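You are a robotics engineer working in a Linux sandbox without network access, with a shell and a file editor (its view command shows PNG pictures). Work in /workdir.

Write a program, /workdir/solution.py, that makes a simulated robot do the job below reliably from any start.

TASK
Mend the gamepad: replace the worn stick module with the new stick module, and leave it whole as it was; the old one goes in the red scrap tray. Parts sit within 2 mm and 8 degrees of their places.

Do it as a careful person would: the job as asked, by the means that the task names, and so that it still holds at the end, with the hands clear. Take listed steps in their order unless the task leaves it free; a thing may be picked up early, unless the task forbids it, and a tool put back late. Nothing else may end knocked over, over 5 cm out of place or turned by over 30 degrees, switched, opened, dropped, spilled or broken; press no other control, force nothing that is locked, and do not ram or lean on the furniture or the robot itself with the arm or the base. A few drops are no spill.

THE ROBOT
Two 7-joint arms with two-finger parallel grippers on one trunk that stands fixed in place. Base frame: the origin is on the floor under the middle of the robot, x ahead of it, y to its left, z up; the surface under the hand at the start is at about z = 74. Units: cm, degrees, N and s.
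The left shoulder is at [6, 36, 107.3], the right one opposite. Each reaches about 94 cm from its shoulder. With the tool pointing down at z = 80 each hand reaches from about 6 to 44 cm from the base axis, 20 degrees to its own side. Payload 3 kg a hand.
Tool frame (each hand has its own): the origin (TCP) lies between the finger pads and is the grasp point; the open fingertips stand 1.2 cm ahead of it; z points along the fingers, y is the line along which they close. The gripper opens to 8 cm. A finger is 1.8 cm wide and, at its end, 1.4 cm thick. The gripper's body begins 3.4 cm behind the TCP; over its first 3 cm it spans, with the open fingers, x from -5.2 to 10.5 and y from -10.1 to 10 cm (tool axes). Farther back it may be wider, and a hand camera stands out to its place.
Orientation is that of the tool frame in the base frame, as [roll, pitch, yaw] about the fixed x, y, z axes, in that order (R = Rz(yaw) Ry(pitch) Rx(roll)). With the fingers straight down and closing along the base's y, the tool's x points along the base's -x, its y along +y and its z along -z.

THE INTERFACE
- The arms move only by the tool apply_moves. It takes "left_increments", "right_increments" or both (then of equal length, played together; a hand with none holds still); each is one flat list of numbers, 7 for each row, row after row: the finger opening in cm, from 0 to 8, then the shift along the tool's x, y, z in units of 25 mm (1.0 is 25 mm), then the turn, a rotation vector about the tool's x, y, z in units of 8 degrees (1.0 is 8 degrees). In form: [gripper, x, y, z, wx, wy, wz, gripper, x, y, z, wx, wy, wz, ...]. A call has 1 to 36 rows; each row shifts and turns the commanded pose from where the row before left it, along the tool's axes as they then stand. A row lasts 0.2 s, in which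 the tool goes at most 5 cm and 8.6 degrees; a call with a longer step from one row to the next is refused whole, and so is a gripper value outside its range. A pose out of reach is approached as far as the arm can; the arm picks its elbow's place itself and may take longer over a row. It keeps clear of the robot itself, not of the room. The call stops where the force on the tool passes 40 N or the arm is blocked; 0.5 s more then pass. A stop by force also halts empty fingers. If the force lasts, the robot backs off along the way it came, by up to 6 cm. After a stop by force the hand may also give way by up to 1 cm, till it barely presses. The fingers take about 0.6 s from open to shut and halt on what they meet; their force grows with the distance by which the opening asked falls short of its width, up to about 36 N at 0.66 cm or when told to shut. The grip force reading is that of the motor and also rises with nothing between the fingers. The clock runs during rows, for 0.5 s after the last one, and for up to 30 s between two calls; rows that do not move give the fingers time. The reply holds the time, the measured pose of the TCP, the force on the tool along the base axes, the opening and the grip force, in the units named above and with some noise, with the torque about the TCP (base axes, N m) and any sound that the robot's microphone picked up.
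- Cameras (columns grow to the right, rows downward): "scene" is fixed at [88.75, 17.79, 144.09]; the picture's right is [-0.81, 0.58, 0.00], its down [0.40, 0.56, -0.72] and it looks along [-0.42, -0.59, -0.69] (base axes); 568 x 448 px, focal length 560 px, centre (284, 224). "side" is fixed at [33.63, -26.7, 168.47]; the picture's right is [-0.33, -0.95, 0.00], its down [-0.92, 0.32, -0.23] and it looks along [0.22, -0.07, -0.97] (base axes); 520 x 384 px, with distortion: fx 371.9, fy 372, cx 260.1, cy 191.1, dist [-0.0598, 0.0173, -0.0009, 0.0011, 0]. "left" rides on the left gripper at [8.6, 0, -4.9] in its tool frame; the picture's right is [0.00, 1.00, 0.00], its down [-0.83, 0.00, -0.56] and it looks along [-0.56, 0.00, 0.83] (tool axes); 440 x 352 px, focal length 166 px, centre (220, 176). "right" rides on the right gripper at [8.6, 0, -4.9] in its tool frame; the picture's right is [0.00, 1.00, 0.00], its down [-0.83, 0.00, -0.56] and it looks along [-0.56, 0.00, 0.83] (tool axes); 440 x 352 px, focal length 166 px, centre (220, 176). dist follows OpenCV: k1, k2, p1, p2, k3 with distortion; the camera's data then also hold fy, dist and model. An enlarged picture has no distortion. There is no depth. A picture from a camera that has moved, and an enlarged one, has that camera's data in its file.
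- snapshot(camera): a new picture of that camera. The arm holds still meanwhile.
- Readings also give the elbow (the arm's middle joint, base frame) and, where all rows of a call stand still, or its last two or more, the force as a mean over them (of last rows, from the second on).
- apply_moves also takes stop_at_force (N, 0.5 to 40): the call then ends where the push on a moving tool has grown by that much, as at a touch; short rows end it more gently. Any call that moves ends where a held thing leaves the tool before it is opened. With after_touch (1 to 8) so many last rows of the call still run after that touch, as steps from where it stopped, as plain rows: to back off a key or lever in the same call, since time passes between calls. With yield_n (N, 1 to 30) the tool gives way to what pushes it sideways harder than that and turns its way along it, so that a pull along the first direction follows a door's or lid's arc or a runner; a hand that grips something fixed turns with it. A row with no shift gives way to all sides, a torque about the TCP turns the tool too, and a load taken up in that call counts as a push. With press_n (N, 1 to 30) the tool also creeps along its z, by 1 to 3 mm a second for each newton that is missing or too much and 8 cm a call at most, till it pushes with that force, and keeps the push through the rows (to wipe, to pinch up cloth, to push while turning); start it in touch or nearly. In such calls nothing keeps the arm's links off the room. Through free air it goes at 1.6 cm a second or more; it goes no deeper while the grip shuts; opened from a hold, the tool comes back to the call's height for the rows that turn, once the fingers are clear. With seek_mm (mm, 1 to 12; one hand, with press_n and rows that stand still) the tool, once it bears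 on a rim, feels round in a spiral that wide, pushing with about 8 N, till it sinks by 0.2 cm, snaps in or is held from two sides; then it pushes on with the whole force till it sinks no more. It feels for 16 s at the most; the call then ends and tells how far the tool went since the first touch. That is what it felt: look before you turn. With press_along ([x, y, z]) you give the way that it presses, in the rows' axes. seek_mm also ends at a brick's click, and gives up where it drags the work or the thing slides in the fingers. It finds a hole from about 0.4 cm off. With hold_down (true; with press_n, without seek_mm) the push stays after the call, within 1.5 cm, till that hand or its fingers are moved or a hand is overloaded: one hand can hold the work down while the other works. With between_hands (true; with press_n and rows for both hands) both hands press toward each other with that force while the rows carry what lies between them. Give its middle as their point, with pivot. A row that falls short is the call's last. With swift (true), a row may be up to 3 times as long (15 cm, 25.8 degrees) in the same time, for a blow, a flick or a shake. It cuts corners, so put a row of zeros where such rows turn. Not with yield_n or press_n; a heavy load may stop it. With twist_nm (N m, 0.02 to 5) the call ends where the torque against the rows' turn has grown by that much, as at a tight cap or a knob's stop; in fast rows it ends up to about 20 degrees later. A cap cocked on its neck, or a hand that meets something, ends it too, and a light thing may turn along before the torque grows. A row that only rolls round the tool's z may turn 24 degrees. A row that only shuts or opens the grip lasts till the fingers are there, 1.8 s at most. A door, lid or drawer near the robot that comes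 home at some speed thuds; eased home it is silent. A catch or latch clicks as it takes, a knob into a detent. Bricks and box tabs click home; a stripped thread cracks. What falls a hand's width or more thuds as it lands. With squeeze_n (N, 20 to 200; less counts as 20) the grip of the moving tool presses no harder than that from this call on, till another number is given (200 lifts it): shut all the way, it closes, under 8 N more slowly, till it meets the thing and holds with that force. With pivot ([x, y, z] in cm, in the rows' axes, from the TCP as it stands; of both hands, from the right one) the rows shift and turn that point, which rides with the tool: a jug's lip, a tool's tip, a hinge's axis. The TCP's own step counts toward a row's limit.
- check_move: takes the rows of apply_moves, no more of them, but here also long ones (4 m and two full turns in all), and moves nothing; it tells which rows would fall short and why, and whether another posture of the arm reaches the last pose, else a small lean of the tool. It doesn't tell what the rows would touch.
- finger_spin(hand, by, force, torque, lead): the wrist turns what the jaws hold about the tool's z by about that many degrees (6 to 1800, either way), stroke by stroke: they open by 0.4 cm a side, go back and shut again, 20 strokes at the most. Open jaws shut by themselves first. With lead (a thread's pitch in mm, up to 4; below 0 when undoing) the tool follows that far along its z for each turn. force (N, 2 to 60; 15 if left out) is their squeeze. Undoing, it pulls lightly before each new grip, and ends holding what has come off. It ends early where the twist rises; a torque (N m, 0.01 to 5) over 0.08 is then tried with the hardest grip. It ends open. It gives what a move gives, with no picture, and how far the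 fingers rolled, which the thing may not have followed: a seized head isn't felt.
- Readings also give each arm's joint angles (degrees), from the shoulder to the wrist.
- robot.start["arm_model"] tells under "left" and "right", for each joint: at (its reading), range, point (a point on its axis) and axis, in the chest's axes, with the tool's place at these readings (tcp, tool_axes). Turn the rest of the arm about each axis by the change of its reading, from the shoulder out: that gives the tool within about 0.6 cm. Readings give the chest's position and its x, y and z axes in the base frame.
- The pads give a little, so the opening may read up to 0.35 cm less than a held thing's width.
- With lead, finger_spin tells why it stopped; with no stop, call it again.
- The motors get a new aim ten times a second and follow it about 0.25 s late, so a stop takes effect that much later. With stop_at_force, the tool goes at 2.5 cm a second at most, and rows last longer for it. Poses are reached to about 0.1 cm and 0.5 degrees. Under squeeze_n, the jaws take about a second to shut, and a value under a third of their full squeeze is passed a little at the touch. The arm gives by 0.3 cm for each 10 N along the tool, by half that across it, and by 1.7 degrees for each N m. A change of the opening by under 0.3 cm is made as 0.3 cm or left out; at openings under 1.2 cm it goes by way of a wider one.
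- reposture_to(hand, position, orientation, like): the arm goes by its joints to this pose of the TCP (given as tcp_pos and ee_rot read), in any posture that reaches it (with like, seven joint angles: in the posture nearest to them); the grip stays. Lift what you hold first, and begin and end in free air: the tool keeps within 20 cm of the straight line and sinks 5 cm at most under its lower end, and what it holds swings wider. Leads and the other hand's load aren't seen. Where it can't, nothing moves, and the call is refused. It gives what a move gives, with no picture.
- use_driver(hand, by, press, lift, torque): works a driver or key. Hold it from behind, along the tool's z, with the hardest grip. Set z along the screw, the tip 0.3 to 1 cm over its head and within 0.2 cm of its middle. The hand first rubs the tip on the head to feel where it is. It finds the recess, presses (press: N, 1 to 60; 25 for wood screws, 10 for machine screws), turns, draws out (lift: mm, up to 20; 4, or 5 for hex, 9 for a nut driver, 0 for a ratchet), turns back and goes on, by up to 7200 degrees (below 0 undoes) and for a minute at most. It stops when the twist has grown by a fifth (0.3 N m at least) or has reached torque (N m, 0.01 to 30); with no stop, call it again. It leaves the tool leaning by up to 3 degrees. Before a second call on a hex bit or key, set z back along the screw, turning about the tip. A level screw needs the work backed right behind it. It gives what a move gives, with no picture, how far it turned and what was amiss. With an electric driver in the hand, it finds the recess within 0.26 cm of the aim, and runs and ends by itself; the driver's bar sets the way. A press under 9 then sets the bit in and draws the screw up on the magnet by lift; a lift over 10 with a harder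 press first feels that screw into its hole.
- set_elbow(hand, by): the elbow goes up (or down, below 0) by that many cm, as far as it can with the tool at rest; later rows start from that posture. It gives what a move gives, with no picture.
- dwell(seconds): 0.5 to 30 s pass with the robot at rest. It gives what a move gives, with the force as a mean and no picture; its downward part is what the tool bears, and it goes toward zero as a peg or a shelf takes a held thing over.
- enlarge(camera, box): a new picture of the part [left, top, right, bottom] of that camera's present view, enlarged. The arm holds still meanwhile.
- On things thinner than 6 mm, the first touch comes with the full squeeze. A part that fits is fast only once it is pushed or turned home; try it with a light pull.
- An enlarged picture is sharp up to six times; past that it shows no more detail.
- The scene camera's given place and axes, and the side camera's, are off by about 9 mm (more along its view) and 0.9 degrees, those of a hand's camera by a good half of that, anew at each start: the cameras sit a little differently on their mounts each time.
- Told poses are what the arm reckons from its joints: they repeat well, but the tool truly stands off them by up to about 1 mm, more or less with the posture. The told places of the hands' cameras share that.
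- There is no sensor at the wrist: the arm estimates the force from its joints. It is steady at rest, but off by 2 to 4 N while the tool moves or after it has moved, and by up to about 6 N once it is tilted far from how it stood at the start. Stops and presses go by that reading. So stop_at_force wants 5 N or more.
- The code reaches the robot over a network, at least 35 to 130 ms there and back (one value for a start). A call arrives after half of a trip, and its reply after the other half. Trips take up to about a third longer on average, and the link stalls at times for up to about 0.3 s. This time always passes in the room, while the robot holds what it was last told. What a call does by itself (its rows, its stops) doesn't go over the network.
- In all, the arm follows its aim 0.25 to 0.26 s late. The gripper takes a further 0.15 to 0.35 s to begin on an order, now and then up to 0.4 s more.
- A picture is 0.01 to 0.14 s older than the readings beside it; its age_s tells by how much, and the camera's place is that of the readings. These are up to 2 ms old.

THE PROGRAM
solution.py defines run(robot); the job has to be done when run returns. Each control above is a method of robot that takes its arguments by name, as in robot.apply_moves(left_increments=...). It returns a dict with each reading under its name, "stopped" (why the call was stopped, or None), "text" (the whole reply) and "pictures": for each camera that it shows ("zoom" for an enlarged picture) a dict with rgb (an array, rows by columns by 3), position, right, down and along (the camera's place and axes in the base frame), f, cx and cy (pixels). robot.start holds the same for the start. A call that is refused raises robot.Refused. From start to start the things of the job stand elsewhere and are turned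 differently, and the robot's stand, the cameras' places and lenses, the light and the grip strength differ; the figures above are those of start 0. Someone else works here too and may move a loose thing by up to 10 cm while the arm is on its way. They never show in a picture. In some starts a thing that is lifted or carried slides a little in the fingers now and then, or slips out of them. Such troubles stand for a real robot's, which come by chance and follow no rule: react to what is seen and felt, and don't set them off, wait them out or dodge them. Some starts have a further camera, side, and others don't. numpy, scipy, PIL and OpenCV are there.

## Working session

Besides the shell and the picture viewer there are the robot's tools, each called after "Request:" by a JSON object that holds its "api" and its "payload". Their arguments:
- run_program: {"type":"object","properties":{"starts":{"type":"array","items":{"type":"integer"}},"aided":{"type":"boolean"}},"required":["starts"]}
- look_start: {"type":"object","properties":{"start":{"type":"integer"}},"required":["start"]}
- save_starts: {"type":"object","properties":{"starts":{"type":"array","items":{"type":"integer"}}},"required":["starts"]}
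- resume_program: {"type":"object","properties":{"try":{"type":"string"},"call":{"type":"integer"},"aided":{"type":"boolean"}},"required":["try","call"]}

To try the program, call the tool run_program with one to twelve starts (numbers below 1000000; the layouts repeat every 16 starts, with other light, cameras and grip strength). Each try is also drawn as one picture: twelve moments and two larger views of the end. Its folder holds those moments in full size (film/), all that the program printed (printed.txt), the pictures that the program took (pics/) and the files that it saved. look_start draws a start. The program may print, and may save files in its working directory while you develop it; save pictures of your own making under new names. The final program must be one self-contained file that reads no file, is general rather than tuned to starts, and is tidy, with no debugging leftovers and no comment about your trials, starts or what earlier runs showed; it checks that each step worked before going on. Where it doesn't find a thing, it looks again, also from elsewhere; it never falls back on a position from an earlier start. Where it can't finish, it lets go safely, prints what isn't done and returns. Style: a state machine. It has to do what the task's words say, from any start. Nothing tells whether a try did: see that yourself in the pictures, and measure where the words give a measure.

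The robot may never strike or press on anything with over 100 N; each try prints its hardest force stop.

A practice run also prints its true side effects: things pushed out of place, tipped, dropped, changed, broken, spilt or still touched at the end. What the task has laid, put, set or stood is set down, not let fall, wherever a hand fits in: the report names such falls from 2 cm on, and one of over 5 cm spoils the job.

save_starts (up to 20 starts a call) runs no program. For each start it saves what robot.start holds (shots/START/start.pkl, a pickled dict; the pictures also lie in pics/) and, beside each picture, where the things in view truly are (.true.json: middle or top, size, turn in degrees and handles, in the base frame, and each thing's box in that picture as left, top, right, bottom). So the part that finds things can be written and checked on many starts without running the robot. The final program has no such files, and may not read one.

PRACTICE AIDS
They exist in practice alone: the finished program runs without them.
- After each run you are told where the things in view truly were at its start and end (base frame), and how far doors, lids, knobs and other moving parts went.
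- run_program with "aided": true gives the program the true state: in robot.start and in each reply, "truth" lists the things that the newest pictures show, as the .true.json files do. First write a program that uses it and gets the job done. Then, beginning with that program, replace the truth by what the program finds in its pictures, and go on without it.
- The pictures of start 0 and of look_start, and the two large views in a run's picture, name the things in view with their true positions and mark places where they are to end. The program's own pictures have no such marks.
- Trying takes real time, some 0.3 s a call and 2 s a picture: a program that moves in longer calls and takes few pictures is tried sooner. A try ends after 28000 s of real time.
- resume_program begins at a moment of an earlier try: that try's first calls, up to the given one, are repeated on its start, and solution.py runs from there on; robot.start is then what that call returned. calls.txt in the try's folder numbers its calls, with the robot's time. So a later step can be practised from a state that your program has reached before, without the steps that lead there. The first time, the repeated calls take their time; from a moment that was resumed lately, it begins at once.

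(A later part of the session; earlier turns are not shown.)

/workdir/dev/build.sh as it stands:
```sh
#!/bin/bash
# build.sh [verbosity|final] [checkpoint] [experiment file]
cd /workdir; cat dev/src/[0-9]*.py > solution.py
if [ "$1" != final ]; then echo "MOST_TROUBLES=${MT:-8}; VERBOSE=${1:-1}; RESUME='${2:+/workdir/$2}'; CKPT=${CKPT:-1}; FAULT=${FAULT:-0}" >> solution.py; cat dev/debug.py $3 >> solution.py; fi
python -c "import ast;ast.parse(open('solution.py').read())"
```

Request:
{"api": "run_program", "payload": {"starts": [136,137,138,139,140,141,142,143,144,145,146,147]}}

```text
start 136: the program ran to its end; ended at 781 s after 556 calls; force stops 0; side effects: none; picture: runs/115_start136/film.png
truly, at the start (base frame, cm): gamepad shell middle [60.9, -33.0, 75.9], turned -85.0 degrees; stick module middle [66.6, -17.9, 76.0], turned -88.0 degrees; faceplate middle [62.9, -32.8, 76.8], turned -85.0 degrees; thumb cap middle [61.8, -31.0, 78.1], turned -85.0 degrees; thumb cap middle [62.1, -34.8, 78.1], turned -85.0 degrees; direction disc middle [63.1, -28.0, 77.7], turned -85.0 degrees; red scrap tray top [60.0, -9.5, 74.4], turned 90.0 degrees; blue lead middle [51.2, 5.0, 74.3]; blue plug middle [62.4, 2.6, 74.6], turned -90.0 degrees; red scrap tray middle [60.0, -9.5, 75.0], turned -90.0 degrees; blue plug middle [62.4, 7.4, 74.6], turned -90.0 degrees; orange lead middle [51.2, 16.0, 74.3]; orange plug middle [62.4, 13.6, 74.5], turned -90.0 degrees; orange plug middle [62.4, 18.4, 74.5], turned -90.0 degrees; pink parts holder middle [66.6, -17.9, 74.5], turned -88.0 degrees; green lead middle [51.2, 27.0, 74.3]
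truly, at the end (base frame, cm): gamepad shell middle [60.6, -33.0, 75.9], turned -85.0 degrees; stick module middle [61.5, -31.1, 76.8], turned -85.0 degrees; faceplate middle [62.6, -32.9, 76.8], turned -85.0 degrees; thumb cap middle [61.5, -31.1, 78.1], turned -86.0 degrees; thumb cap middle [61.9, -34.9, 78.1], turned -85.0 degrees; direction disc middle [62.8, -28.0, 77.7], turned -86.0 degrees; worn stick module middle [60.1, -9.3, 75.8], turned -116.0 degrees; red scrap tray top [60.0, -9.5, 74.4], turned 90.0 degrees; gamepad leaflet middle [87.2, -30.0, 87.3], turned -87.0 degrees; pink parts holder middle [66.6, -17.9, 74.5], turned -88.0 degrees; red scrap tray middle [60.0, -9.5, 75.0], turned -90.0 degrees; green lead middle [51.2, 27.0, 74.3]; lens brush middle [52.0, 49.0, 78.4], turned -90.0 degrees; orange lead middle [51.2, 16.0, 74.3]; blue plug middle [62.4, 2.6, 74.6], turned -90.0 degrees

start 137: the program ran to its end; ended at 940 s after 687 calls; force stops 0; side effects: none; picture: runs/115_start137/film.png
truly, at the start (base frame, cm): gamepad shell middle [53.7, -44.4, 75.9], turned -80.0 degrees; stick module middle [63.0, -28.7, 76.0], turned -98.0 degrees; faceplate middle [55.6, -44.0, 76.8], turned -80.0 degrees; thumb cap middle [54.4, -42.3, 78.1], turned -80.0 degrees; thumb cap middle [55.1, -46.0, 78.1], turned -80.0 degrees; direction disc middle [55.4, -39.2, 77.7], turned -80.0 degrees; red scrap tray top [48.2, -21.3, 74.4], turned -87.0 degrees; blue lead middle [36.2, -5.0, 74.3]; blue plug middle [47.5, -7.4, 74.6], turned -90.0 degrees; blue plug middle [47.4, -2.6, 74.6], turned -90.0 degrees; orange plug middle [47.4, 3.6, 74.5], turned -90.0 degrees; orange lead middle [36.2, 6.0, 74.3]; orange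 plug middle [47.4, 8.4, 74.5], turned -90.0 degrees; pink parts holder middle [63.0, -28.7, 74.5], turned -98.0 degrees; red scrap tray middle [48.2, -21.3, 75.0], turned 93.0 degrees; green plug middle [47.7, 14.6, 74.6], turned -90.0 degrees
truly, at the end (base frame, cm): gamepad shell middle [53.6, -44.4, 75.9], turned -80.0 degrees; stick module middle [54.4, -42.3, 76.8], turned -81.0 degrees; faceplate middle [55.6, -44.1, 76.8], turned -81.0 degrees; thumb cap middle [54.4, -42.3, 78.1], turned -81.0 degrees; thumb cap middle [55.0, -46.1, 78.1], turned -52.0 degrees; direction disc middle [55.4, -39.2, 77.7], turned -81.0 degrees; worn stick module middle [48.3, -21.2, 75.8], turned -123.0 degrees; red scrap tray top [48.2, -21.3, 74.4], turned -87.0 degrees; gamepad leaflet middle [79.5, -37.0, 87.3], turned -91.0 degrees; pink parts holder middle [63.0, -28.7, 74.5], turned -98.0 degrees; lens brush middle [37.0, 39.0, 78.4], turned -90.0 degrees; small spray bottle middle [44.0, 39.5, 79.3], turned -90.0 degrees; red scrap tray middle [48.2, -21.3, 75.0], turned 93.0 degrees; green lead middle [36.2, 17.0, 74.3]; green plug middle [47.7, 19.4, 74.6], turned -90.0 degrees; green plug middle [47.7, 14.6, 74.6], turned -90.0 degrees
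take_up: the faceplate has been moved

start 138: the program ran to its end; ended at 801 s after 573 calls; force stops 0; side effects: none; picture: runs/115_start138/film.png
truly, at the start (base frame, cm): gamepad shell middle [69.0, -42.3, 75.9], turned -21.0 degrees; stick module middle [78.5, -17.3, 76.0], turned -90.0 degrees; faceplate middle [69.7, -40.5, 76.8], turned -21.0 degrees; thumb cap middle [67.6, -40.6, 78.1], turned -21.0 degrees; thumb cap middle [71.2, -42.0, 78.1], turned -21.0 degrees; direction disc middle [65.4, -38.2, 77.7], turned -21.0 degrees; red scrap tray top [65.0, -14.5, 74.4], turned 90.0 degrees; blue lead middle [56.2, 0.0, 74.3]; red scrap tray middle [65.0, -14.5, 75.0], turned -90.0 degrees; blue plug middle [67.4, -2.4, 74.6], turned -90.0 degrees; orange lead middle [56.2, 11.0, 74.3]; blue plug middle [67.4, 2.4, 74.6], turned -90.0 degrees; orange plug middle [67.4, 8.6, 74.5], turned -90.0 degrees; orange plug middle [67.4, 13.4, 74.5], turned -90.0 degrees
truly, at the end (base frame, cm): gamepad shell middle [68.9, -42.3, 75.9], turned -21.0 degrees; stick module middle [67.5, -40.6, 76.8], turned -21.0 degrees; faceplate middle [69.6, -40.5, 76.8], turned -21.0 degrees; thumb cap middle [67.5, -40.6, 78.1], turned -22.0 degrees; thumb cap middle [71.0, -42.0, 78.1], turned -21.0 degrees; direction disc middle [65.3, -38.2, 77.7], turned -22.0 degrees; worn stick module middle [65.0, -14.3, 75.8], turned -123.0 degrees; red scrap tray top [65.0, -14.5, 74.4], turned 90.0 degrees; pink parts holder middle [78.5, -17.3, 74.5], turned -90.0 degrees; red scrap tray middle [65.0, -14.5, 75.0], turned -90.0 degrees; gamepad leaflet middle [101.8, -33.1, 87.3], turned -85.0 degrees; lens brush middle [57.0, 44.0, 78.4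], turned -90.0 degrees; green lead middle [56.2, 22.0, 74.3]

start 139: the program ran to its end; ended at 839 s after 616 calls; force stops 0; side effects: none; picture: runs/115_start139/film.png
truly, at the start (base frame, cm): gamepad shell middle [62.6, -32.9, 75.9], turned -39.0 degrees; stick module middle [65.4, -15.4, 76.0], turned -74.0 degrees; faceplate middle [63.9, -31.4, 76.8], turned -39.0 degrees; thumb cap middle [61.9, -30.8, 78.1], turned -39.0 degrees; thumb cap middle [64.8, -33.3, 78.1], turned -39.0 degrees; direction disc middle [60.6, -27.8, 77.7], turned -39.0 degrees; red scrap tray top [53.2, -14.4, 74.4], turned 83.0 degrees; blue lead middle [46.2, 5.0, 74.3]; red scrap tray middle [53.2, -14.4, 75.0], turned -97.0 degrees; blue plug middle [57.4, 2.6, 74.6], turned -90.0 degrees; blue plug middle [57.4, 7.4, 74.6], turned -90.0 degrees; orange lead middle [46.2, 16.0, 74.3]; orange plug middle [57.4, 13.6, 74.5], turned -90.0 degrees; pink parts holder middle [65.4, -15.4, 74.5], turned -74.0 degrees; orange plug middle [57.4, 18.4, 74.5], turned -90.0 degrees
truly, at the end (base frame, cm): gamepad shell middle [62.6, -32.7, 75.9], turned -40.0 degrees; stick module middle [61.8, -30.6, 76.8], turned -39.0 degrees; faceplate middle [63.8, -31.1, 76.8], turned -40.0 degrees; thumb cap middle [61.8, -30.6, 78.1], turned -40.0 degrees; thumb cap middle [64.7, -33.1, 78.1], turned -40.0 degrees; direction disc middle [60.5, -27.6, 77.7], turned -65.0 degrees; worn stick module middle [53.4, -14.4, 75.8], turned -92.0 degrees; red scrap tray top [53.2, -14.4, 74.4], turned 83.0 degrees; pink parts holder middle [65.4, -15.4, 74.5], turned -74.0 degrees; red scrap tray middle [53.2, -14.4, 75.0], turned -97.0 degrees; gamepad leaflet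 middle [90.0, -23.4, 87.3], turned -96.0 degrees; green lead middle [46.2, 27.0, 74.3]; lens brush middle [47.0, 49.0, 78.4], turned -90.0 degrees; orange lead middle [46.2, 16.0, 74.3]; small spray bottle middle [54.0, 49.5, 79.3], turned -90.0 degrees; green plug middle [57.7, 29.4, 74.6], turned -90.0 degrees
fit: the faceplate has shifted in the fingers

start 140: the program ran to its end; ended at 851 s after 610 calls; force stops 0; side effects: none; picture: runs/115_start140/film.png
truly, at the start (base frame, cm): gamepad shell middle [59.3, -24.1, 75.9], turned -97.0 degrees; stick module middle [48.1, -5.4, 76.0], turned -119.0 degrees; faceplate middle [61.3, -24.3, 76.8], turned -97.0 degrees; thumb cap middle [60.6, -22.3, 78.1], turned -97.0 degrees; thumb cap middle [60.2, -26.1, 78.1], turned -97.0 degrees; direction disc middle [62.4, -19.6, 77.7], turned -97.0 degrees; red scrap tray top [42.9, -28.2, 74.4], turned -121.0 degrees; red scrap tray middle [42.9, -28.2, 75.0], turned 59.0 degrees; pink parts holder middle [48.1, -5.4, 74.5], turned -119.0 degrees; blue plug middle [47.4, 2.6, 74.6], turned -90.0 degrees; blue plug middle [47.4, 7.4, 74.6], turned -90.0 degrees; blue lead middle [36.2, 5.0, 74.3]; orange plug middle [47.4, 13.6, 74.5], turned -90.0 degrees; orange plug middle [47.4, 18.4, 74.5], turned -90.0 degrees; orange lead middle [36.2, 16.0, 74.3]; gamepad leaflet middle [80.2, -29.0, 87.3], turned -91.0 degrees
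truly, at the end (base frame, cm): gamepad shell middle [59.3, -24.2, 75.9], turned -98.0 degrees; stick module middle [60.7, -22.5, 76.8], turned -98.0 degrees; faceplate middle [61.3, -24.5, 76.8], turned -98.0 degrees; thumb cap middle [60.1, -26.2, 78.1], turned -101.0 degrees; thumb cap middle [60.6, -22.5, 78.1], turned -123.0 degrees; direction disc middle [62.6, -19.8, 77.7], turned -99.0 degrees; worn stick module middle [42.7, -28.2, 75.8], turned -93.0 degrees; red scrap tray top [42.9, -28.2, 74.4], turned -121.0 degrees; gamepad leaflet middle [80.2, -29.0, 87.3], turned -91.0 degrees; pink parts holder middle [48.1, -5.4, 74.5], turned -119.0 degrees; red scrap tray middle [42.9, -28.2, 75.0], turned 59.0 degrees; green lead middle [36.2, 27.0, 74.3]; blue plug middle [47.4, 2.6, 74.6], turned -90.0 degrees; lens brush middle [37.0, 49.0, 78.4], turned -90.0 degrees; orange lead middle [36.2, 16.0, 74.3]; green plug middle [47.7, 29.4, 74.6], turned -90.0 degrees
take_up: the left cap has been moved

start 141: the program ran to its end; ended at 755 s after 550 calls; force stops 0; side effects: none; picture: runs/115_start141/film.png
truly, at the start (base frame, cm): gamepad shell middle [42.2, -33.7, 75.9], turned -98.0 degrees; stick module middle [44.3, -15.0, 76.0], turned -115.0 degrees; faceplate middle [44.2, -34.0, 76.8], turned -98.0 degrees; thumb cap middle [43.6, -32.0, 78.1], turned -98.0 degrees; thumb cap middle [43.1, -35.8, 78.1], turned -98.0 degrees; direction disc middle [45.4, -29.3, 77.7], turned -98.0 degrees; red scrap tray top [57.4, -23.0, 74.4], turned 83.0 degrees; blue plug middle [47.4, 2.6, 74.6], turned -90.0 degrees; blue lead middle [36.2, 5.0, 74.3]; pink parts holder middle [44.3, -15.0, 74.5], turned -115.0 degrees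; blue plug middle [47.4, 7.4, 74.6], turned -90.0 degrees; orange plug middle [47.4, 13.6, 74.5], turned -90.0 degrees; orange lead middle [36.2, 16.0, 74.3]; orange plug middle [47.4, 18.4, 74.5], turned -90.0 degrees; red scrap tray middle [57.4, -23.0, 75.0], turned -97.0 degrees; green plug middle [47.7, 24.6, 74.6], turned -90.0 degrees
truly, at the end (base frame, cm): gamepad shell middle [42.3, -33.7, 75.9], turned -98.0 degrees; stick module middle [43.7, -32.0, 76.8], turned -98.0 degrees; faceplate middle [44.3, -34.0, 76.8], turned -98.0 degrees; thumb cap middle [43.7, -32.0, 78.1], turned -98.0 degrees; thumb cap middle [43.1, -35.7, 78.1], turned -98.0 degrees; direction disc middle [45.6, -29.3, 77.7], turned -98.0 degrees; worn stick module middle [57.4, -23.0, 75.8], turned -98.0 degrees; red scrap tray top [57.4, -23.0, 74.4], turned 83.0 degrees; red scrap tray middle [57.4, -23.0, 75.0], turned -97.0 degrees; pink parts holder middle [44.3, -15.0, 74.5], turned -115.0 degrees; green lead middle [36.2, 27.0, 74.3]; lens brush middle [37.0, 49.0, 78.4], turned -90.0 degrees; orange lead middle [36.2, 16.0, 74.3]; green plug middle [47.7, 29.4, 74.6], turned -90.0 degrees; green plug middle [47.7, 24.6, 74.6], turned -90.0 degrees; small spray bottle middle [44.0, 49.5, 79.3], turned -90.0 degrees

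start 142: the program ran to its end; ended at 979 s after 679 calls; force stops 0; side effects: none; picture: runs/115_start142/film.png
truly, at the start (base frame, cm): gamepad shell middle [72.4, -28.4, 75.9], turned -89.0 degrees; stick module middle [63.0, -12.0, 76.0], turned -93.0 degrees; faceplate middle [74.4, -28.4, 76.8], turned -89.0 degrees; thumb cap middle [73.4, -26.5, 78.1], turned -89.0 degrees; thumb cap middle [73.5, -30.3, 78.1], turned -89.0 degrees; direction disc middle [74.9, -23.6, 77.7], turned -89.0 degrees; red scrap tray top [56.4, -23.2, 74.4], turned 159.0 degrees; red scrap tray middle [56.4, -23.2, 75.0], turned -21.0 degrees; blue lead middle [46.2, 0.0, 74.3]; orange lead middle [46.2, 11.0, 74.3]; blue plug middle [57.4, 2.4, 74.6], turned -90.0 degrees; orange plug middle [57.4, 8.6, 74.5], turned -90.0 degrees; blue plug middle [57.4, -2.4, 74.6], turned -90.0 degrees; orange plug middle [57.4, 13.4, 74.5], turned -90.0 degrees; green lead middle [46.2, 22.0, 74.3]; green plug middle [57.7, 19.6, 74.6], turned -90.0 degrees
truly, at the end (base frame, cm): gamepad shell middle [72.8, -28.9, 75.9], turned -90.0 degrees; stick module middle [73.9, -27.0, 76.8], turned -89.0 degrees; faceplate middle [74.8, -28.9, 76.8], turned -90.0 degrees; thumb cap middle [73.9, -27.0, 78.1], turned -89.0 degrees; thumb cap middle [73.9, -30.8, 78.1], turned -90.0 degrees; direction disc middle [75.4, -24.1, 77.7], turned -88.0 degrees; worn stick module middle [56.4, -23.0, 75.8], turned -92.0 degrees; red scrap tray top [56.4, -23.2, 74.4], turned 159.0 degrees; gamepad leaflet middle [92.3, -31.8, 87.3], turned -88.0 degrees; red scrap tray middle [56.4, -23.2, 75.0], turned -21.0 degrees; pink parts holder middle [63.0, -12.0, 74.5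], turned -93.0 degrees; lens brush middle [47.0, 44.0, 78.4], turned -90.0 degrees; green lead middle [46.2, 22.0, 74.3]; small spray bottle middle [54.0, 44.5, 79.3], turned -90.0 degrees; blue plug middle [57.4, -2.4, 74.6], turned -90.0 degrees; orange lead middle [46.2, 11.0, 74.3]
take_off: the right cap did not come off

start 143: the program ran to its end; ended at 874 s after 625 calls; force stops 0; side effects: none; picture: runs/115_start143/film.png
truly, at the start (base frame, cm): gamepad shell middle [51.7, -30.5, 75.9], turned -117.0 degrees; stick module middle [57.0, -14.7, 76.0], turned -91.0 degrees; faceplate middle [53.4, -31.4, 76.8], turned -117.0 degrees; thumb cap middle [53.5, -29.3, 78.1], turned -117.0 degrees; thumb cap middle [51.8, -32.7, 78.1], turned -117.0 degrees; direction disc middle [56.2, -27.5, 77.7], turned -117.0 degrees; red scrap tray top [45.0, -9.5, 74.4], turned 90.0 degrees; red scrap tray middle [45.0, -9.5, 75.0], turned -90.0 degrees; blue plug middle [47.4, 2.6, 74.6], turned -90.0 degrees; pink parts holder middle [57.0, -14.7, 74.5], turned -91.0 degrees; blue plug middle [47.4, 7.4, 74.6], turned -90.0 degrees; blue lead middle [36.2, 5.0, 74.3]; orange plug middle [47.4, 13.6, 74.5], turned -90.0 degrees; orange plug middle [47.4, 18.4, 74.5], turned -90.0 degrees; orange lead middle [36.2, 16.0, 74.3]
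truly, at the end (base frame, cm): gamepad shell middle [51.5, -30.3, 75.9], turned -118.0 degrees; stick module middle [53.4, -29.2, 76.8], turned -118.0 degrees; faceplate middle [53.3, -31.3, 76.8], turned -118.0 degrees; thumb cap middle [53.4, -29.2, 78.1], turned -108.0 degrees; thumb cap middle [51.6, -32.5, 78.1], turned -92.0 degrees; direction disc middle [56.1, -27.3, 77.7], turned -119.0 degrees; worn stick module middle [45.1, -9.5, 75.8], turned -121.0 degrees; red scrap tray top [45.0, -9.5, 74.4], turned 90.0 degrees; pink parts holder middle [57.0, -14.7, 74.5], turned -91.0 degrees; gamepad leaflet middle [81.3, -29.8, 87.3], turned -93.0 degrees; green lead middle [36.2, 27.0, 74.3]; red scrap tray middle [45.0, -9.5, 75.0], turned -90.0 degrees; lens brush middle [37.0, 49.0, 78.4], turned -90.0 degrees; orange lead middle [36.2, 16.0, 74.3]; green plug middle [47.7, 29.4, 74.6], turned -90.0 degrees; green plug middle [47.7, 24.6, 74.6], turned -90.0 degrees
park: the left cap has slipped

start 144: the program ran to its end; ended at 821 s after 593 calls; force stops 0; side effects: none; picture: runs/115_start144/film.png
truly, at the start (base frame, cm): gamepad shell middle [48.5, -26.6, 75.9], turned -104.0 degrees; stick module middle [60.9, -18.2, 76.0], turned -112.0 degrees; faceplate middle [50.5, -27.1, 76.8], turned -104.0 degrees; thumb cap middle [50.0, -25.0, 78.1], turned -104.0 degrees; thumb cap middle [49.1, -28.7, 78.1], turned -104.0 degrees; direction disc middle [52.2, -22.6, 77.7], turned -104.0 degrees; red scrap tray top [65.8, -31.8, 74.4], turned 56.0 degrees; blue plug middle [52.4, -2.4, 74.6], turned -90.0 degrees; blue plug middle [52.4, 2.4, 74.6], turned -90.0 degrees; pink parts holder middle [60.9, -18.2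, 74.5], turned -112.0 degrees; orange plug middle [52.4, 8.6, 74.5], turned -90.0 degrees; wiring chart middle [84.4, 16.5, 92.8], turned -90.0 degrees; orange plug middle [52.4, 13.4, 74.5], turned -90.0 degrees; blue lead middle [41.2, 0.0, 74.3]; green plug middle [52.7, 19.6, 74.6], turned -90.0 degrees; orange lead middle [41.2, 11.0, 74.3]
truly, at the end (base frame, cm): gamepad shell middle [48.0, -26.3, 75.9], turned -103.0 degrees; stick module middle [49.5, -24.7, 76.8], turned -103.0 degrees; faceplate middle [49.9, -26.8, 76.8], turned -103.0 degrees; thumb cap middle [49.5, -24.7, 78.1], turned -103.0 degrees; thumb cap middle [48.6, -28.4, 78.1], turned -103.0 degrees; direction disc middle [51.6, -22.2, 77.7], turned -104.0 degrees; worn stick module middle [65.9, -31.6, 75.8], turned -152.0 degrees; red scrap tray top [65.8, -31.8, 74.4], turned 56.0 degrees; pink parts holder middle [60.9, -18.2, 74.5], turned -112.0 degrees; red scrap tray middle [65.8, -31.8, 75.0], turned -124.0 degrees; lens brush middle [42.0, 44.0, 78.4], turned -90.0 degrees; blue plug middle [52.4, -2.4, 74.6], turned -90.0 degrees; green lead middle [41.2, 22.0, 74.3]; small spray bottle middle [49.0, 44.5, 79.3], turned -90.0 degrees; gamepad leaflet middle [84.6, -31.9, 87.3], turned -94.0 degrees; blue lead middle [41.2, 0.0, 74.3]

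start 145: the program ran to its end; ended at 887 s after 587 calls; force stops 0; side effects: none; picture: runs/115_start145/film.png
truly, at the start (base frame, cm): gamepad shell middle [57.9, -29.5, 75.9], turned -93.0 degrees; stick module middle [74.2, -14.2, 76.0], turned -85.0 degrees; faceplate middle [59.9, -29.6, 76.8], turned -93.0 degrees; thumb cap middle [59.1, -27.7, 78.1], turned -93.0 degrees; thumb cap middle [58.9, -31.4, 78.1], turned -93.0 degrees; direction disc middle [60.8, -24.8, 77.7], turned -93.0 degrees; red scrap tray top [55.0, -9.5, 74.4], turned 90.0 degrees; blue lead middle [46.2, 5.0, 74.3]; red scrap tray middle [55.0, -9.5, 75.0], turned -90.0 degrees; blue plug middle [57.4, 2.6, 74.6], turned -90.0 degrees; blue plug middle [57.4, 7.4, 74.6], turned -90.0 degrees; orange lead middle [46.2, 16.0, 74.3]; orange plug middle [57.4, 13.6, 74.5], turned -90.0 degrees; orange plug middle [57.4, 18.4, 74.5], turned -90.0 degrees; green lead middle [46.2, 27.0, 74.3]; green plug middle [57.7, 24.6, 74.6], turned -90.0 degrees
truly, at the end (base frame, cm): gamepad shell middle [58.0, -29.6, 75.9], turned -94.0 degrees; stick module middle [59.2, -27.8, 76.8], turned -95.0 degrees; faceplate middle [60.0, -29.8, 76.8], turned -94.0 degrees; thumb cap middle [59.2, -27.8, 78.1], turned -95.0 degrees; thumb cap middle [59.0, -31.6, 78.1], turned -93.0 degrees; direction disc middle [60.9, -25.0, 77.7], turned -94.0 degrees; worn stick module middle [55.1, -9.4, 75.8], turned -124.0 degrees; red scrap tray top [55.0, -9.5, 74.4], turned 90.0 degrees; red scrap tray middle [55.0, -9.5, 75.0], turned -90.0 degrees; pink parts holder middle [74.2, -14.2, 74.5], turned -85.0 degrees; gamepad leaflet middle [90.8, -28.9, 87.3], turned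 -98.0 degrees; green lead middle [46.2, 27.0, 74.3]; lens brush middle [47.0, 49.0, 78.4], turned -90.0 degrees; orange lead middle [46.2, 16.0, 74.3]; blue plug middle [57.4, 2.6, 74.6], turned -90.0 degrees; small spray bottle middle [54.0, 49.5, 79.3], turned -90.0 degrees
fit: the faceplate has shifted in the fingers

start 146: the program ran to its end; ended at 909 s after 633 calls; force stops 0; side effects: none; picture: runs/115_start146/film.png
truly, at the start (base frame, cm): gamepad shell middle [60.4, -31.9, 75.9], turned -108.0 degrees; stick module middle [64.2, -17.3, 76.0], turned -109.0 degrees; faceplate middle [62.3, -32.5, 76.8], turned -108.0 degrees; thumb cap middle [62.1, -30.4, 78.1], turned -108.0 degrees; thumb cap middle [60.8, -34.0, 78.1], turned -108.0 degrees; direction disc middle [64.4, -28.1, 77.7], turned -108.0 degrees; red scrap tray top [52.0, -13.0, 74.4], turned 16.0 degrees; blue lead middle [41.2, 5.0, 74.3]; blue plug middle [52.4, 2.6, 74.6], turned -90.0 degrees; red scrap tray middle [52.0, -13.0, 75.0], turned -164.0 degrees; blue plug middle [52.4, 7.4, 74.6], turned -90.0 degrees; orange lead middle [41.2, 16.0, 74.3]; orange plug middle [52.4, 13.6, 74.5], turned -90.0 degrees; orange plug middle [52.4, 18.4, 74.5], turned -90.0 degrees; pink parts holder middle [64.2, -17.3, 74.5], turned -109.0 degrees; green plug middle [52.7, 24.6, 74.6], turned -90.0 degrees
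truly, at the end (base frame, cm): gamepad shell middle [60.1, -31.7, 75.9], turned -109.0 degrees; stick module middle [61.8, -30.2, 76.8], turned -109.0 degrees; faceplate middle [62.0, -32.3, 76.8], turned -109.0 degrees; thumb cap middle [61.8, -30.2, 78.1], turned -110.0 degrees; thumb cap middle [60.6, -33.8, 78.1], turned -109.0 degrees; direction disc middle [64.2, -28.0, 77.7], turned -113.0 degrees; worn stick module middle [52.1, -12.9, 75.8], turned -93.0 degrees; red scrap tray top [52.0, -13.0, 74.4], turned 16.0 degrees; pink parts holder middle [64.2, -17.3, 74.5], turned -109.0 degrees; gamepad leaflet middle [86.9, -27.4, 87.3], turned -94.0 degrees; red scrap tray middle [52.0, -13.0, 75.0], turned -164.0 degrees; green lead middle [41.2, 27.0, 74.3]; lens brush middle [42.0, 49.0, 78.4], turned -90.0 degrees; orange lead middle [41.2, 16.0, 74.3]; small spray bottle middle [49.0, 49.5, 79.3], turned -90.0 degrees; green plug middle [52.7, 29.4, 74.6], turned -90.0 degrees

start 147: the program ran to its end; ended at 895 s after 609 calls; force stops 0; side effects: none; picture: runs/115_start147/film.png
truly, at the start (base frame, cm): gamepad shell middle [67.4, -40.4, 75.9], turned -100.0 degrees; stick module middle [71.1, -18.0, 76.0], turned -96.0 degrees; faceplate middle [69.4, -40.7, 76.8], turned -100.0 degrees; thumb cap middle [68.8, -38.7, 78.1], turned -100.0 degrees; thumb cap middle [68.2, -42.4, 78.1], turned -100.0 degrees; direction disc middle [70.8, -36.1, 77.7], turned -100.0 degrees; red scrap tray top [59.5, -19.1, 74.4], turned -149.0 degrees; blue lead middle [51.2, 0.0, 74.3]; blue plug middle [62.4, -2.4, 74.6], turned -90.0 degrees; blue plug middle [62.4, 2.4, 74.6], turned -90.0 degrees; orange lead middle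 [51.2, 11.0, 74.3]; orange plug middle [62.4, 8.6, 74.5], turned -90.0 degrees; red scrap tray middle [59.5, -19.1, 75.0], turned 31.0 degrees; orange plug middle [62.4, 13.4, 74.5], turned -90.0 degrees; green plug middle [62.7, 19.6, 74.6], turned -90.0 degrees; pink parts holder middle [71.1, -18.0, 74.5], turned -96.0 degrees
truly, at the end (base frame, cm): gamepad shell middle [67.3, -40.4, 75.9], turned -100.0 degrees; stick module middle [68.7, -38.7, 76.8], turned -100.0 degrees; faceplate middle [69.3, -40.7, 76.8], turned -100.0 degrees; thumb cap middle [68.7, -38.7, 78.1], turned -100.0 degrees; thumb cap middle [68.1, -42.4, 78.1], turned -100.0 degrees; direction disc middle [70.7, -36.1, 77.7], turned -101.0 degrees; worn stick module middle [59.5, -18.9, 75.8], turned -100.0 degrees; red scrap tray top [59.5, -19.1, 74.4], turned -149.0 degrees; gamepad leaflet middle [87.5, -35.8, 87.3], turned -91.0 degrees; red scrap tray middle [59.5, -19.1, 75.0], turned 31.0 degrees; pink parts holder middle [71.1, -18.0, 74.5], turned -96.0 degrees; green lead middle [51.2, 22.0, 74.3]; small spray bottle middle [59.0, 44.5, 79.3], turned -90.0 degrees; orange lead middle [51.2, 11.0, 74.3]
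```

```bash
cd /workdir && cat dev/verdict.py | head -40; ls runs/115_start143; cat runs/115_start143/printed.txt | head
```

```text
"""stdin: one line a try: start | shell x y yaw | module | plate | cap | cap | disc | worn x y | tray x y"""
import sys,numpy as np
HOME=dict(module=(-1.9,-0.9),plate=(0,0),capL=(-1.9,-0.9),capR=(1.9,-0.9),disc=(-4.8,0.6))
def rot(a): a=np.radians(a); return np.array([[np.cos(a),-np.sin(a)],[np.sin(a),np.cos(a)]])
for line in sys.stdin:
    f=[np.array(x.split(),float) for x in line.split('|')]
    sh=f[1]; out=[]
    for (n,h),p in zip(HOME.items(),f[2:7]):
        extra={'plate':0}.get(n,0)
        want=sh[:2]+rot(sh[2])@(np.array(h)+[0,1.97])
        out.append((np.linalg.norm(p[:2]-want),abs((p[2]-sh[2]+180)%360-180)))
    o=np.array(out)
    print(int(f[0][0]),'worst mm %.1f'%(10*o[:,0].max()),'worst deg %.0f'%o[:,1].max(),'worn off tray middle cm %.1f'%np.linalg.norm(f[7]-f[8]))
calls.txt
film
film.png
pics
printed.txt
solution.py
park: the left cap has slipped
```

View /workdir/runs/115_start143/film.png

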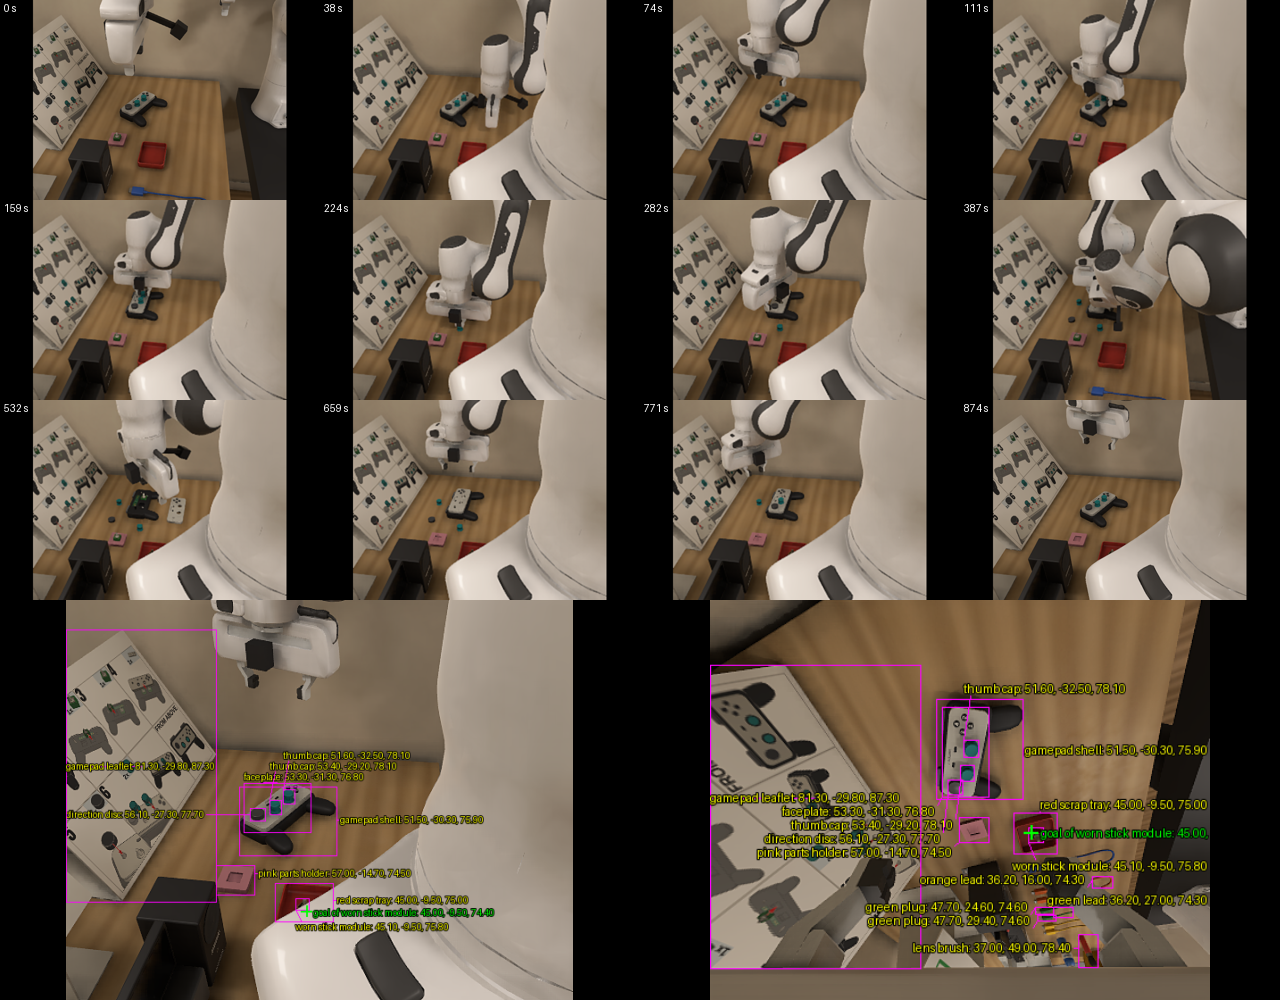

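```bash
cd /workdir && python dev/verdict.py <<'E'
136 | 60.6 -33.0 -85 | 61.5 -31.1 -85 | 62.6 -32.9 -85 | 61.5 -31.1 -86 | 61.9 -34.9 -85 | 62.8 -28.0 -86 | 60.1 -9.3 | 60.0 -9.5
137 | 53.6 -44.4 -80 | 54.4 -42.3 -81 | 55.6 -44.1 -81 | 54.4 -42.3 -81 | 55.0 -46.1 -52 | 55.4 -39.2 -81 | 48.3 -21.2 | 48.2 -21.3
138 | 68.9 -42.3 -21 | 67.5 -40.6 -21 | 69.6 -40.5 -21 | 67.5 -40.6 -22 | 71.0 -42.0 -21 | 65.3 -38.2 -22 | 65.0 -14.3 | 65.0 -14.5
139 | 62.6 -32.7 -40 | 61.8 -30.6 -39 | 63.8 -31.1 -40 | 61.8 -30.6 -40 | 64.7 -33.1 -40 | 60.5 -27.6 -65 | 53.4 -14.4 | 53.2 -14.4
140 | 59.3 -24.2 -98 | 60.7 -22.5 -98 | 61.3 -24.5 -98 | 60.6 -22.5 -123 | 60.1 -26.2 -101 | 62.6 -19.8 -99 | 42.7 -28.2 | 42.9 -28.2
141 | 42.3 -33.7 -98 | 43.7 -32.0 -98 | 44.3 -34.0 -98 | 43.7 -32.0 -98 | 43.1 -35.7 -98 | 45.6 -29.3 -98 | 57.4 -23.0 | 57.4 -23.0
142 | 72.8 -28.9 -90 | 73.9 -27.0 -89 | 74.8 -28.9 -90 | 73.9 -27.0 -89 | 73.9 -30.8 -90 | 75.4 -24.1 -88 | 56.4 -23.0 | 56.4 -23.2
143 | 51.5 -30.3 -118 | 53.4 -29.2 -118 | 53.3 -31.3 -118 | 53.4 -29.2 -108 | 51.6 -32.5 -92 | 56.1 -27.3 -119 | 45.1 -9.5 | 45.0 -9.5
144 | 48.0 -26.3 -103 | 49.5 -24.7 -103 | 49.9 -26.8 -103 | 49.5 -24.7 -103 | 48.6 -28.4 -103 | 51.6 -22.2 -104 | 65.9 -31.6 | 65.8 -31.8
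145 | 58.0 -29.6 -94 | 59.2 -27.8 -95 | 60.0 -29.8 -94 | 59.2 -27.8 -95 | 59.0 -31.6 -93 | 60.9 -25.0 -94 | 55.1 -9.4 | 55.0 -9.5
146 | 60.1 -31.7 -109 | 61.8 -30.2 -109 | 62.0 -32.3 -109 | 61.8 -30.2 -110 | 60.6 -33.8 -109 | 64.2 -28.0 -113 | 52.1 -12.9 | 52.0 -13.0
147 | 67.3 -40.4 -100 | 68.7 -38.7 -100 | 69.3 -40.7 -100 | 68.7 -38.7 -100 | 68.1 -42.4 -100 | 70.7 -36.1 -101 | 59.5 -18.9 | 59.5 -19.1
E
```

```text
136 worst mm 1.2 worst deg 1 worn off tray middle cm 0.2
137 worst mm 1.1 worst deg 28 worn off tray middle cm 0.1
138 worst mm 0.6 worst deg 1 worn off tray middle cm 0.2
139 worst mm 1.1 worst deg 25 worn off tray middle cm 0.2
140 worst mm 0.9 worst deg 25 worn off tray middle cm 0.2
141 worst mm 0.9 worst deg 0 worn off tray middle cm 0.0
142 worst mm 0.3 worst deg 2 worn off tray middle cm 0.2
143 worst mm 1.0 worst deg 26 worn off tray middle cm 0.1
144 worst mm 0.6 worst deg 1 worn off tray middle cm 0.2
145 worst mm 0.7 worst deg 1 worn off tray middle cm 0.1
146 worst mm 1.2 worst deg 4 worn off tray middle cm 0.1
147 worst mm 1.0 worst deg 1 worn off tray middle cm 0.2
```

```bash
cd /workdir && CKPT=0 MT=25 dev/build.sh 1 && echo built
```

```text
built
```

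Request:
{"api": "run_program", "payload": {"starts": [137,139,143], "aided": true}}

```text
start 137: the program ran to its end; ended at 939 s after 672 calls; force stops 0; side effects: none; picture: runs/116_start137/film.png
truly, at the start (base frame, cm): gamepad shell middle [53.7, -44.4, 75.9], turned -80.0 degrees; stick module middle [63.0, -28.7, 76.0], turned -98.0 degrees; faceplate middle [55.6, -44.0, 76.8], turned -80.0 degrees; thumb cap middle [54.4, -42.3, 78.1], turned -80.0 degrees; thumb cap middle [55.1, -46.0, 78.1], turned -80.0 degrees; direction disc middle [55.4, -39.2, 77.7], turned -80.0 degrees; red scrap tray top [48.2, -21.3, 74.4], turned -87.0 degrees; blue lead middle [36.2, -5.0, 74.3]; blue plug middle [47.5, -7.4, 74.6], turned -90.0 degrees; blue plug middle [47.4, -2.6, 74.6], turned -90.0 degrees; orange plug middle [47.4, 3.6, 74.5], turned -90.0 degrees; orange lead middle [36.2, 6.0, 74.3]; orange plug middle [47.4, 8.4, 74.5], turned -90.0 degrees; pink parts holder middle [63.0, -28.7, 74.5], turned -98.0 degrees; red scrap tray middle [48.2, -21.3, 75.0], turned 93.0 degrees; green plug middle [47.7, 14.6, 74.6], turned -90.0 degrees
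truly, at the end (base frame, cm): gamepad shell middle [53.9, -45.0, 75.9], turned -82.0 degrees; stick module middle [54.7, -43.0, 76.8], turned -81.0 degrees; faceplate middle [55.9, -44.7, 76.8], turned -82.0 degrees; thumb cap middle [54.7, -43.0, 78.1], turned -82.0 degrees; thumb cap middle [55.2, -46.7, 78.1], turned -82.0 degrees; direction disc middle [55.8, -39.9, 77.7], turned -82.0 degrees; worn stick module middle [48.3, -21.1, 75.8], turned -123.0 degrees; red scrap tray top [48.2, -21.2, 74.4], turned -87.0 degrees; gamepad leaflet middle [79.5, -37.0, 87.3], turned -91.0 degrees; pink parts holder middle [63.0, -28.7, 74.5], turned -98.0 degrees; lens brush middle [37.0, 39.0, 78.4], turned -90.0 degrees; small spray bottle middle [44.0, 39.5, 79.3], turned -90.0 degrees; red scrap tray middle [48.2, -21.2, 75.0], turned 93.0 degrees; green lead middle [36.2, 17.0, 74.3]; green plug middle [47.7, 19.4, 74.6], turned -90.0 degrees; green plug middle [47.7, 14.6, 74.6], turned -90.0 degrees
#446 fit: the faceplate has shifted in the fingers
end; elbow gap 21; cpu 43

start 139: the program ran to its end; ended at 952 s after 682 calls; force stops 0; side effects: none; picture: runs/116_start139/film.png
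truly, at the start (base frame, cm): gamepad shell middle [62.6, -32.9, 75.9], turned -39.0 degrees; stick module middle [65.4, -15.4, 76.0], turned -74.0 degrees; faceplate middle [63.9, -31.4, 76.8], turned -39.0 degrees; thumb cap middle [61.9, -30.8, 78.1], turned -39.0 degrees; thumb cap middle [64.8, -33.3, 78.1], turned -39.0 degrees; direction disc middle [60.6, -27.8, 77.7], turned -39.0 degrees; red scrap tray top [53.2, -14.4, 74.4], turned 83.0 degrees; blue lead middle [46.2, 5.0, 74.3]; red scrap tray middle [53.2, -14.4, 75.0], turned -97.0 degrees; blue plug middle [57.4, 2.6, 74.6], turned -90.0 degrees; blue plug middle [57.4, 7.4, 74.6], turned -90.0 degrees; orange lead middle [46.2, 16.0, 74.3]; orange plug middle [57.4, 13.6, 74.5], turned -90.0 degrees; pink parts holder middle [65.4, -15.4, 74.5], turned -74.0 degrees; orange plug middle [57.4, 18.4, 74.5], turned -90.0 degrees
truly, at the end (base frame, cm): gamepad shell middle [62.5, -33.1, 75.9], turned -40.0 degrees; stick module middle [61.7, -31.1, 76.8], turned -39.0 degrees; faceplate middle [63.8, -31.6, 76.8], turned -40.0 degrees; thumb cap middle [61.7, -31.1, 78.1], turned -40.0 degrees; thumb cap middle [64.7, -33.5, 78.1], turned -51.0 degrees; direction disc middle [60.5, -28.1, 77.7], turned -40.0 degrees; worn stick module middle [53.2, -14.5, 75.8], turned -90.0 degrees; red scrap tray top [53.2, -14.4, 74.4], turned 83.0 degrees; pink parts holder middle [65.4, -15.4, 74.5], turned -73.0 degrees; red scrap tray middle [53.2, -14.4, 75.0], turned -97.0 degrees; gamepad leaflet middle [90.0, -23.4, 87.3], turned -96.0 degrees; green lead middle [46.2, 27.0, 74.3]; lens brush middle [47.0, 49.0, 78.4], turned -90.0 degrees; orange lead middle [46.2, 16.0, 74.3]; small spray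 bottle middle [54.0, 49.5, 79.3], turned -90.0 degrees; green plug middle [57.7, 29.4, 74.6], turned -90.0 degrees
#72 move_pad: the gamepad has slipped
#72 LOST gamepad (56.44 -29.92 75.58 y-91.8 t0.2) pad (56.44 -29.92 75.58 y-91.8 t0.2)
#367 fit: the new module has slipped
#367 LOST new module (55.67 -26.54 76.97 y-89.5 t0.1) pad (45.74 -30.33 74.03 y-89.7 t0.0)
#443 fit: the faceplate has shifted in the fingers
end; elbow gap 14; cpu 37

start 143: the program ran to its end; ended at 910 s after 652 calls; force stops 0; side effects: none; picture: runs/116_start143/film.png
truly, at the start (base frame, cm): gamepad shell middle [51.7, -30.5, 75.9], turned -117.0 degrees; stick module middle [57.0, -14.7, 76.0], turned -91.0 degrees; faceplate middle [53.4, -31.4, 76.8], turned -117.0 degrees; thumb cap middle [53.5, -29.3, 78.1], turned -117.0 degrees; thumb cap middle [51.8, -32.7, 78.1], turned -117.0 degrees; direction disc middle [56.2, -27.5, 77.7], turned -117.0 degrees; red scrap tray top [45.0, -9.5, 74.4], turned 90.0 degrees; red scrap tray middle [45.0, -9.5, 75.0], turned -90.0 degrees; blue plug middle [47.4, 2.6, 74.6], turned -90.0 degrees; pink parts holder middle [57.0, -14.7, 74.5], turned -91.0 degrees; blue plug middle [47.4, 7.4, 74.6], turned -90.0 degrees; blue lead middle [36.2, 5.0, 74.3]; orange plug middle [47.4, 13.6, 74.5], turned -90.0 degrees; orange plug middle [47.4, 18.4, 74.5], turned -90.0 degrees; orange lead middle [36.2, 16.0, 74.3]
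truly, at the end (base frame, cm): gamepad shell middle [51.6, -30.6, 75.9], turned -119.0 degrees; stick module middle [53.4, -29.5, 76.8], turned -118.0 degrees; faceplate middle [53.3, -31.6, 76.8], turned -119.0 degrees; thumb cap middle [53.4, -29.5, 78.1], turned -119.0 degrees; thumb cap middle [51.6, -32.8, 78.1], turned -119.0 degrees; direction disc middle [56.1, -27.6, 77.7], turned -119.0 degrees; worn stick module middle [44.9, -9.7, 75.8], turned -100.0 degrees; red scrap tray top [45.0, -9.5, 74.4], turned 90.0 degrees; pink parts holder middle [56.9, -14.7, 74.5], turned -91.0 degrees; gamepad leaflet middle [81.3, -29.8, 87.3], turned -93.0 degrees; green lead middle [36.2, 27.0, 74.3]; red scrap tray middle [45.0, -9.5, 75.0], turned -90.0 degrees; lens brush middle [37.0, 49.0, 78.4], turned -90.0 degrees; orange lead middle [36.2, 16.0, 74.3]; green plug middle [47.7, 29.4, 74.6], turned -90.0 degrees; green plug middle [47.7, 24.6, 74.6], turned -90.0 degrees
#319 scrap: the worn module has slipped
#319 LOST worn module (49.98 -23.84 77.37 y-102.4 t0.2) pad (53.29 -33.02 73.96 y-92.0 t0.0)
end; elbow gap 16; cpu 38
```

```bash
cd /workdir && grep -n "right cap\|^>" runs/116_start139/log.txt | grep -v "^.*> take_stock" | cut -c1-220 | head -80
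```

```text
1:> survey  #3 t5 elb 99
2:> feel_table  #14 t16 elb 99
4:> calibrate  #22 t34 elb 20
12:> move_pad right cap #59 t82 elb 18
17:> recover right cap #72 t101 elb 18
18:> park right cap #75 t107 elb 18
26:> take_off right cap #94 t135 elb 18
29:> park right cap #113 t163 elb 15
30:   f15 HAND right cap (44.87 -32.16 79.04 y-89.4 t0.1) d [-0.01  0.    0.  ] [-0.   0.1  0. ] right 1.00 all 1.00 T[-0.1 -0.   0. ] y-90.0 t0 
31:   f16 fit right cap (44.75 -42.84 74.03 y-44.4 t0.0) d [-0.04 -0.3   0.  ] [0. 0. 0.] right 1.00 all 1.00 T[0.1 0.  0. ] y-55.0 t0 
33:> take_off left cap #134 t191 elb 15
36:> park left cap #149 t214 elb 15
41:> take_off direction disc #165 t236 elb 15
46:> park direction disc #198 t287 elb 15
54:> take_off faceplate #219 t315 elb 15
59:> park faceplate #251 t367 elb 15
67:> tell_worn  #269 t391 elb 15
70:> take_off worn module #285 t410 elb 15
75:> scrap worn module #318 t463 elb 15
79:> take_up new module #348 t501 elb 15
81:> fit new module #364 t522 elb 15
84:> recover new module #367 t526 elb 15
85:> park new module #369 t530 elb 15
90:> take_up new module #385 t551 elb 15
92:> fit new module #398 t570 elb 15
101:> take_up faceplate #423 t615 elb 15
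103:> fit faceplate #436 t634 elb 15
111:> recover faceplate #443 t641 elb 15
112:> park faceplate #445 t645 elb 15
116:> take_up faceplate #461 t668 elb 15
118:> fit faceplate #477 t688 elb 15
125:> take_up direction disc #506 t726 elb 15
127:> fit direction disc #521 t746 elb 15
133:> take_up left cap #548 t778 elb 15
135:> fit left cap #565 t801 elb 15
141:> take_up right cap #592 t836 elb 15
142:   f68 fit right cap (44.74 -42.82 74.03 y-44.4 t0.0) d [-0.02  0.01  0.  ] [0. 0. 0.] right 1.00 all 1.00 T[0.1 0.  0. ] y-55.0 t0 
143:> fit right cap #612 t864 elb 14
145:   f70 HAND right cap (44.85 -32.21 79.07 y-89.7 t0.0) d [-0.01  0.04  0.  ] [ 0.1  0.1 -0. ] right 0.97 all 0.97 T[-0.1  0.  -0. ] y-100.0 t0 
149:> return_pad right cap #634 t893 elb 14
153:> inspect right cap #670 t938 elb 14
156:> withdraw right cap #681 t950 elb 14
```

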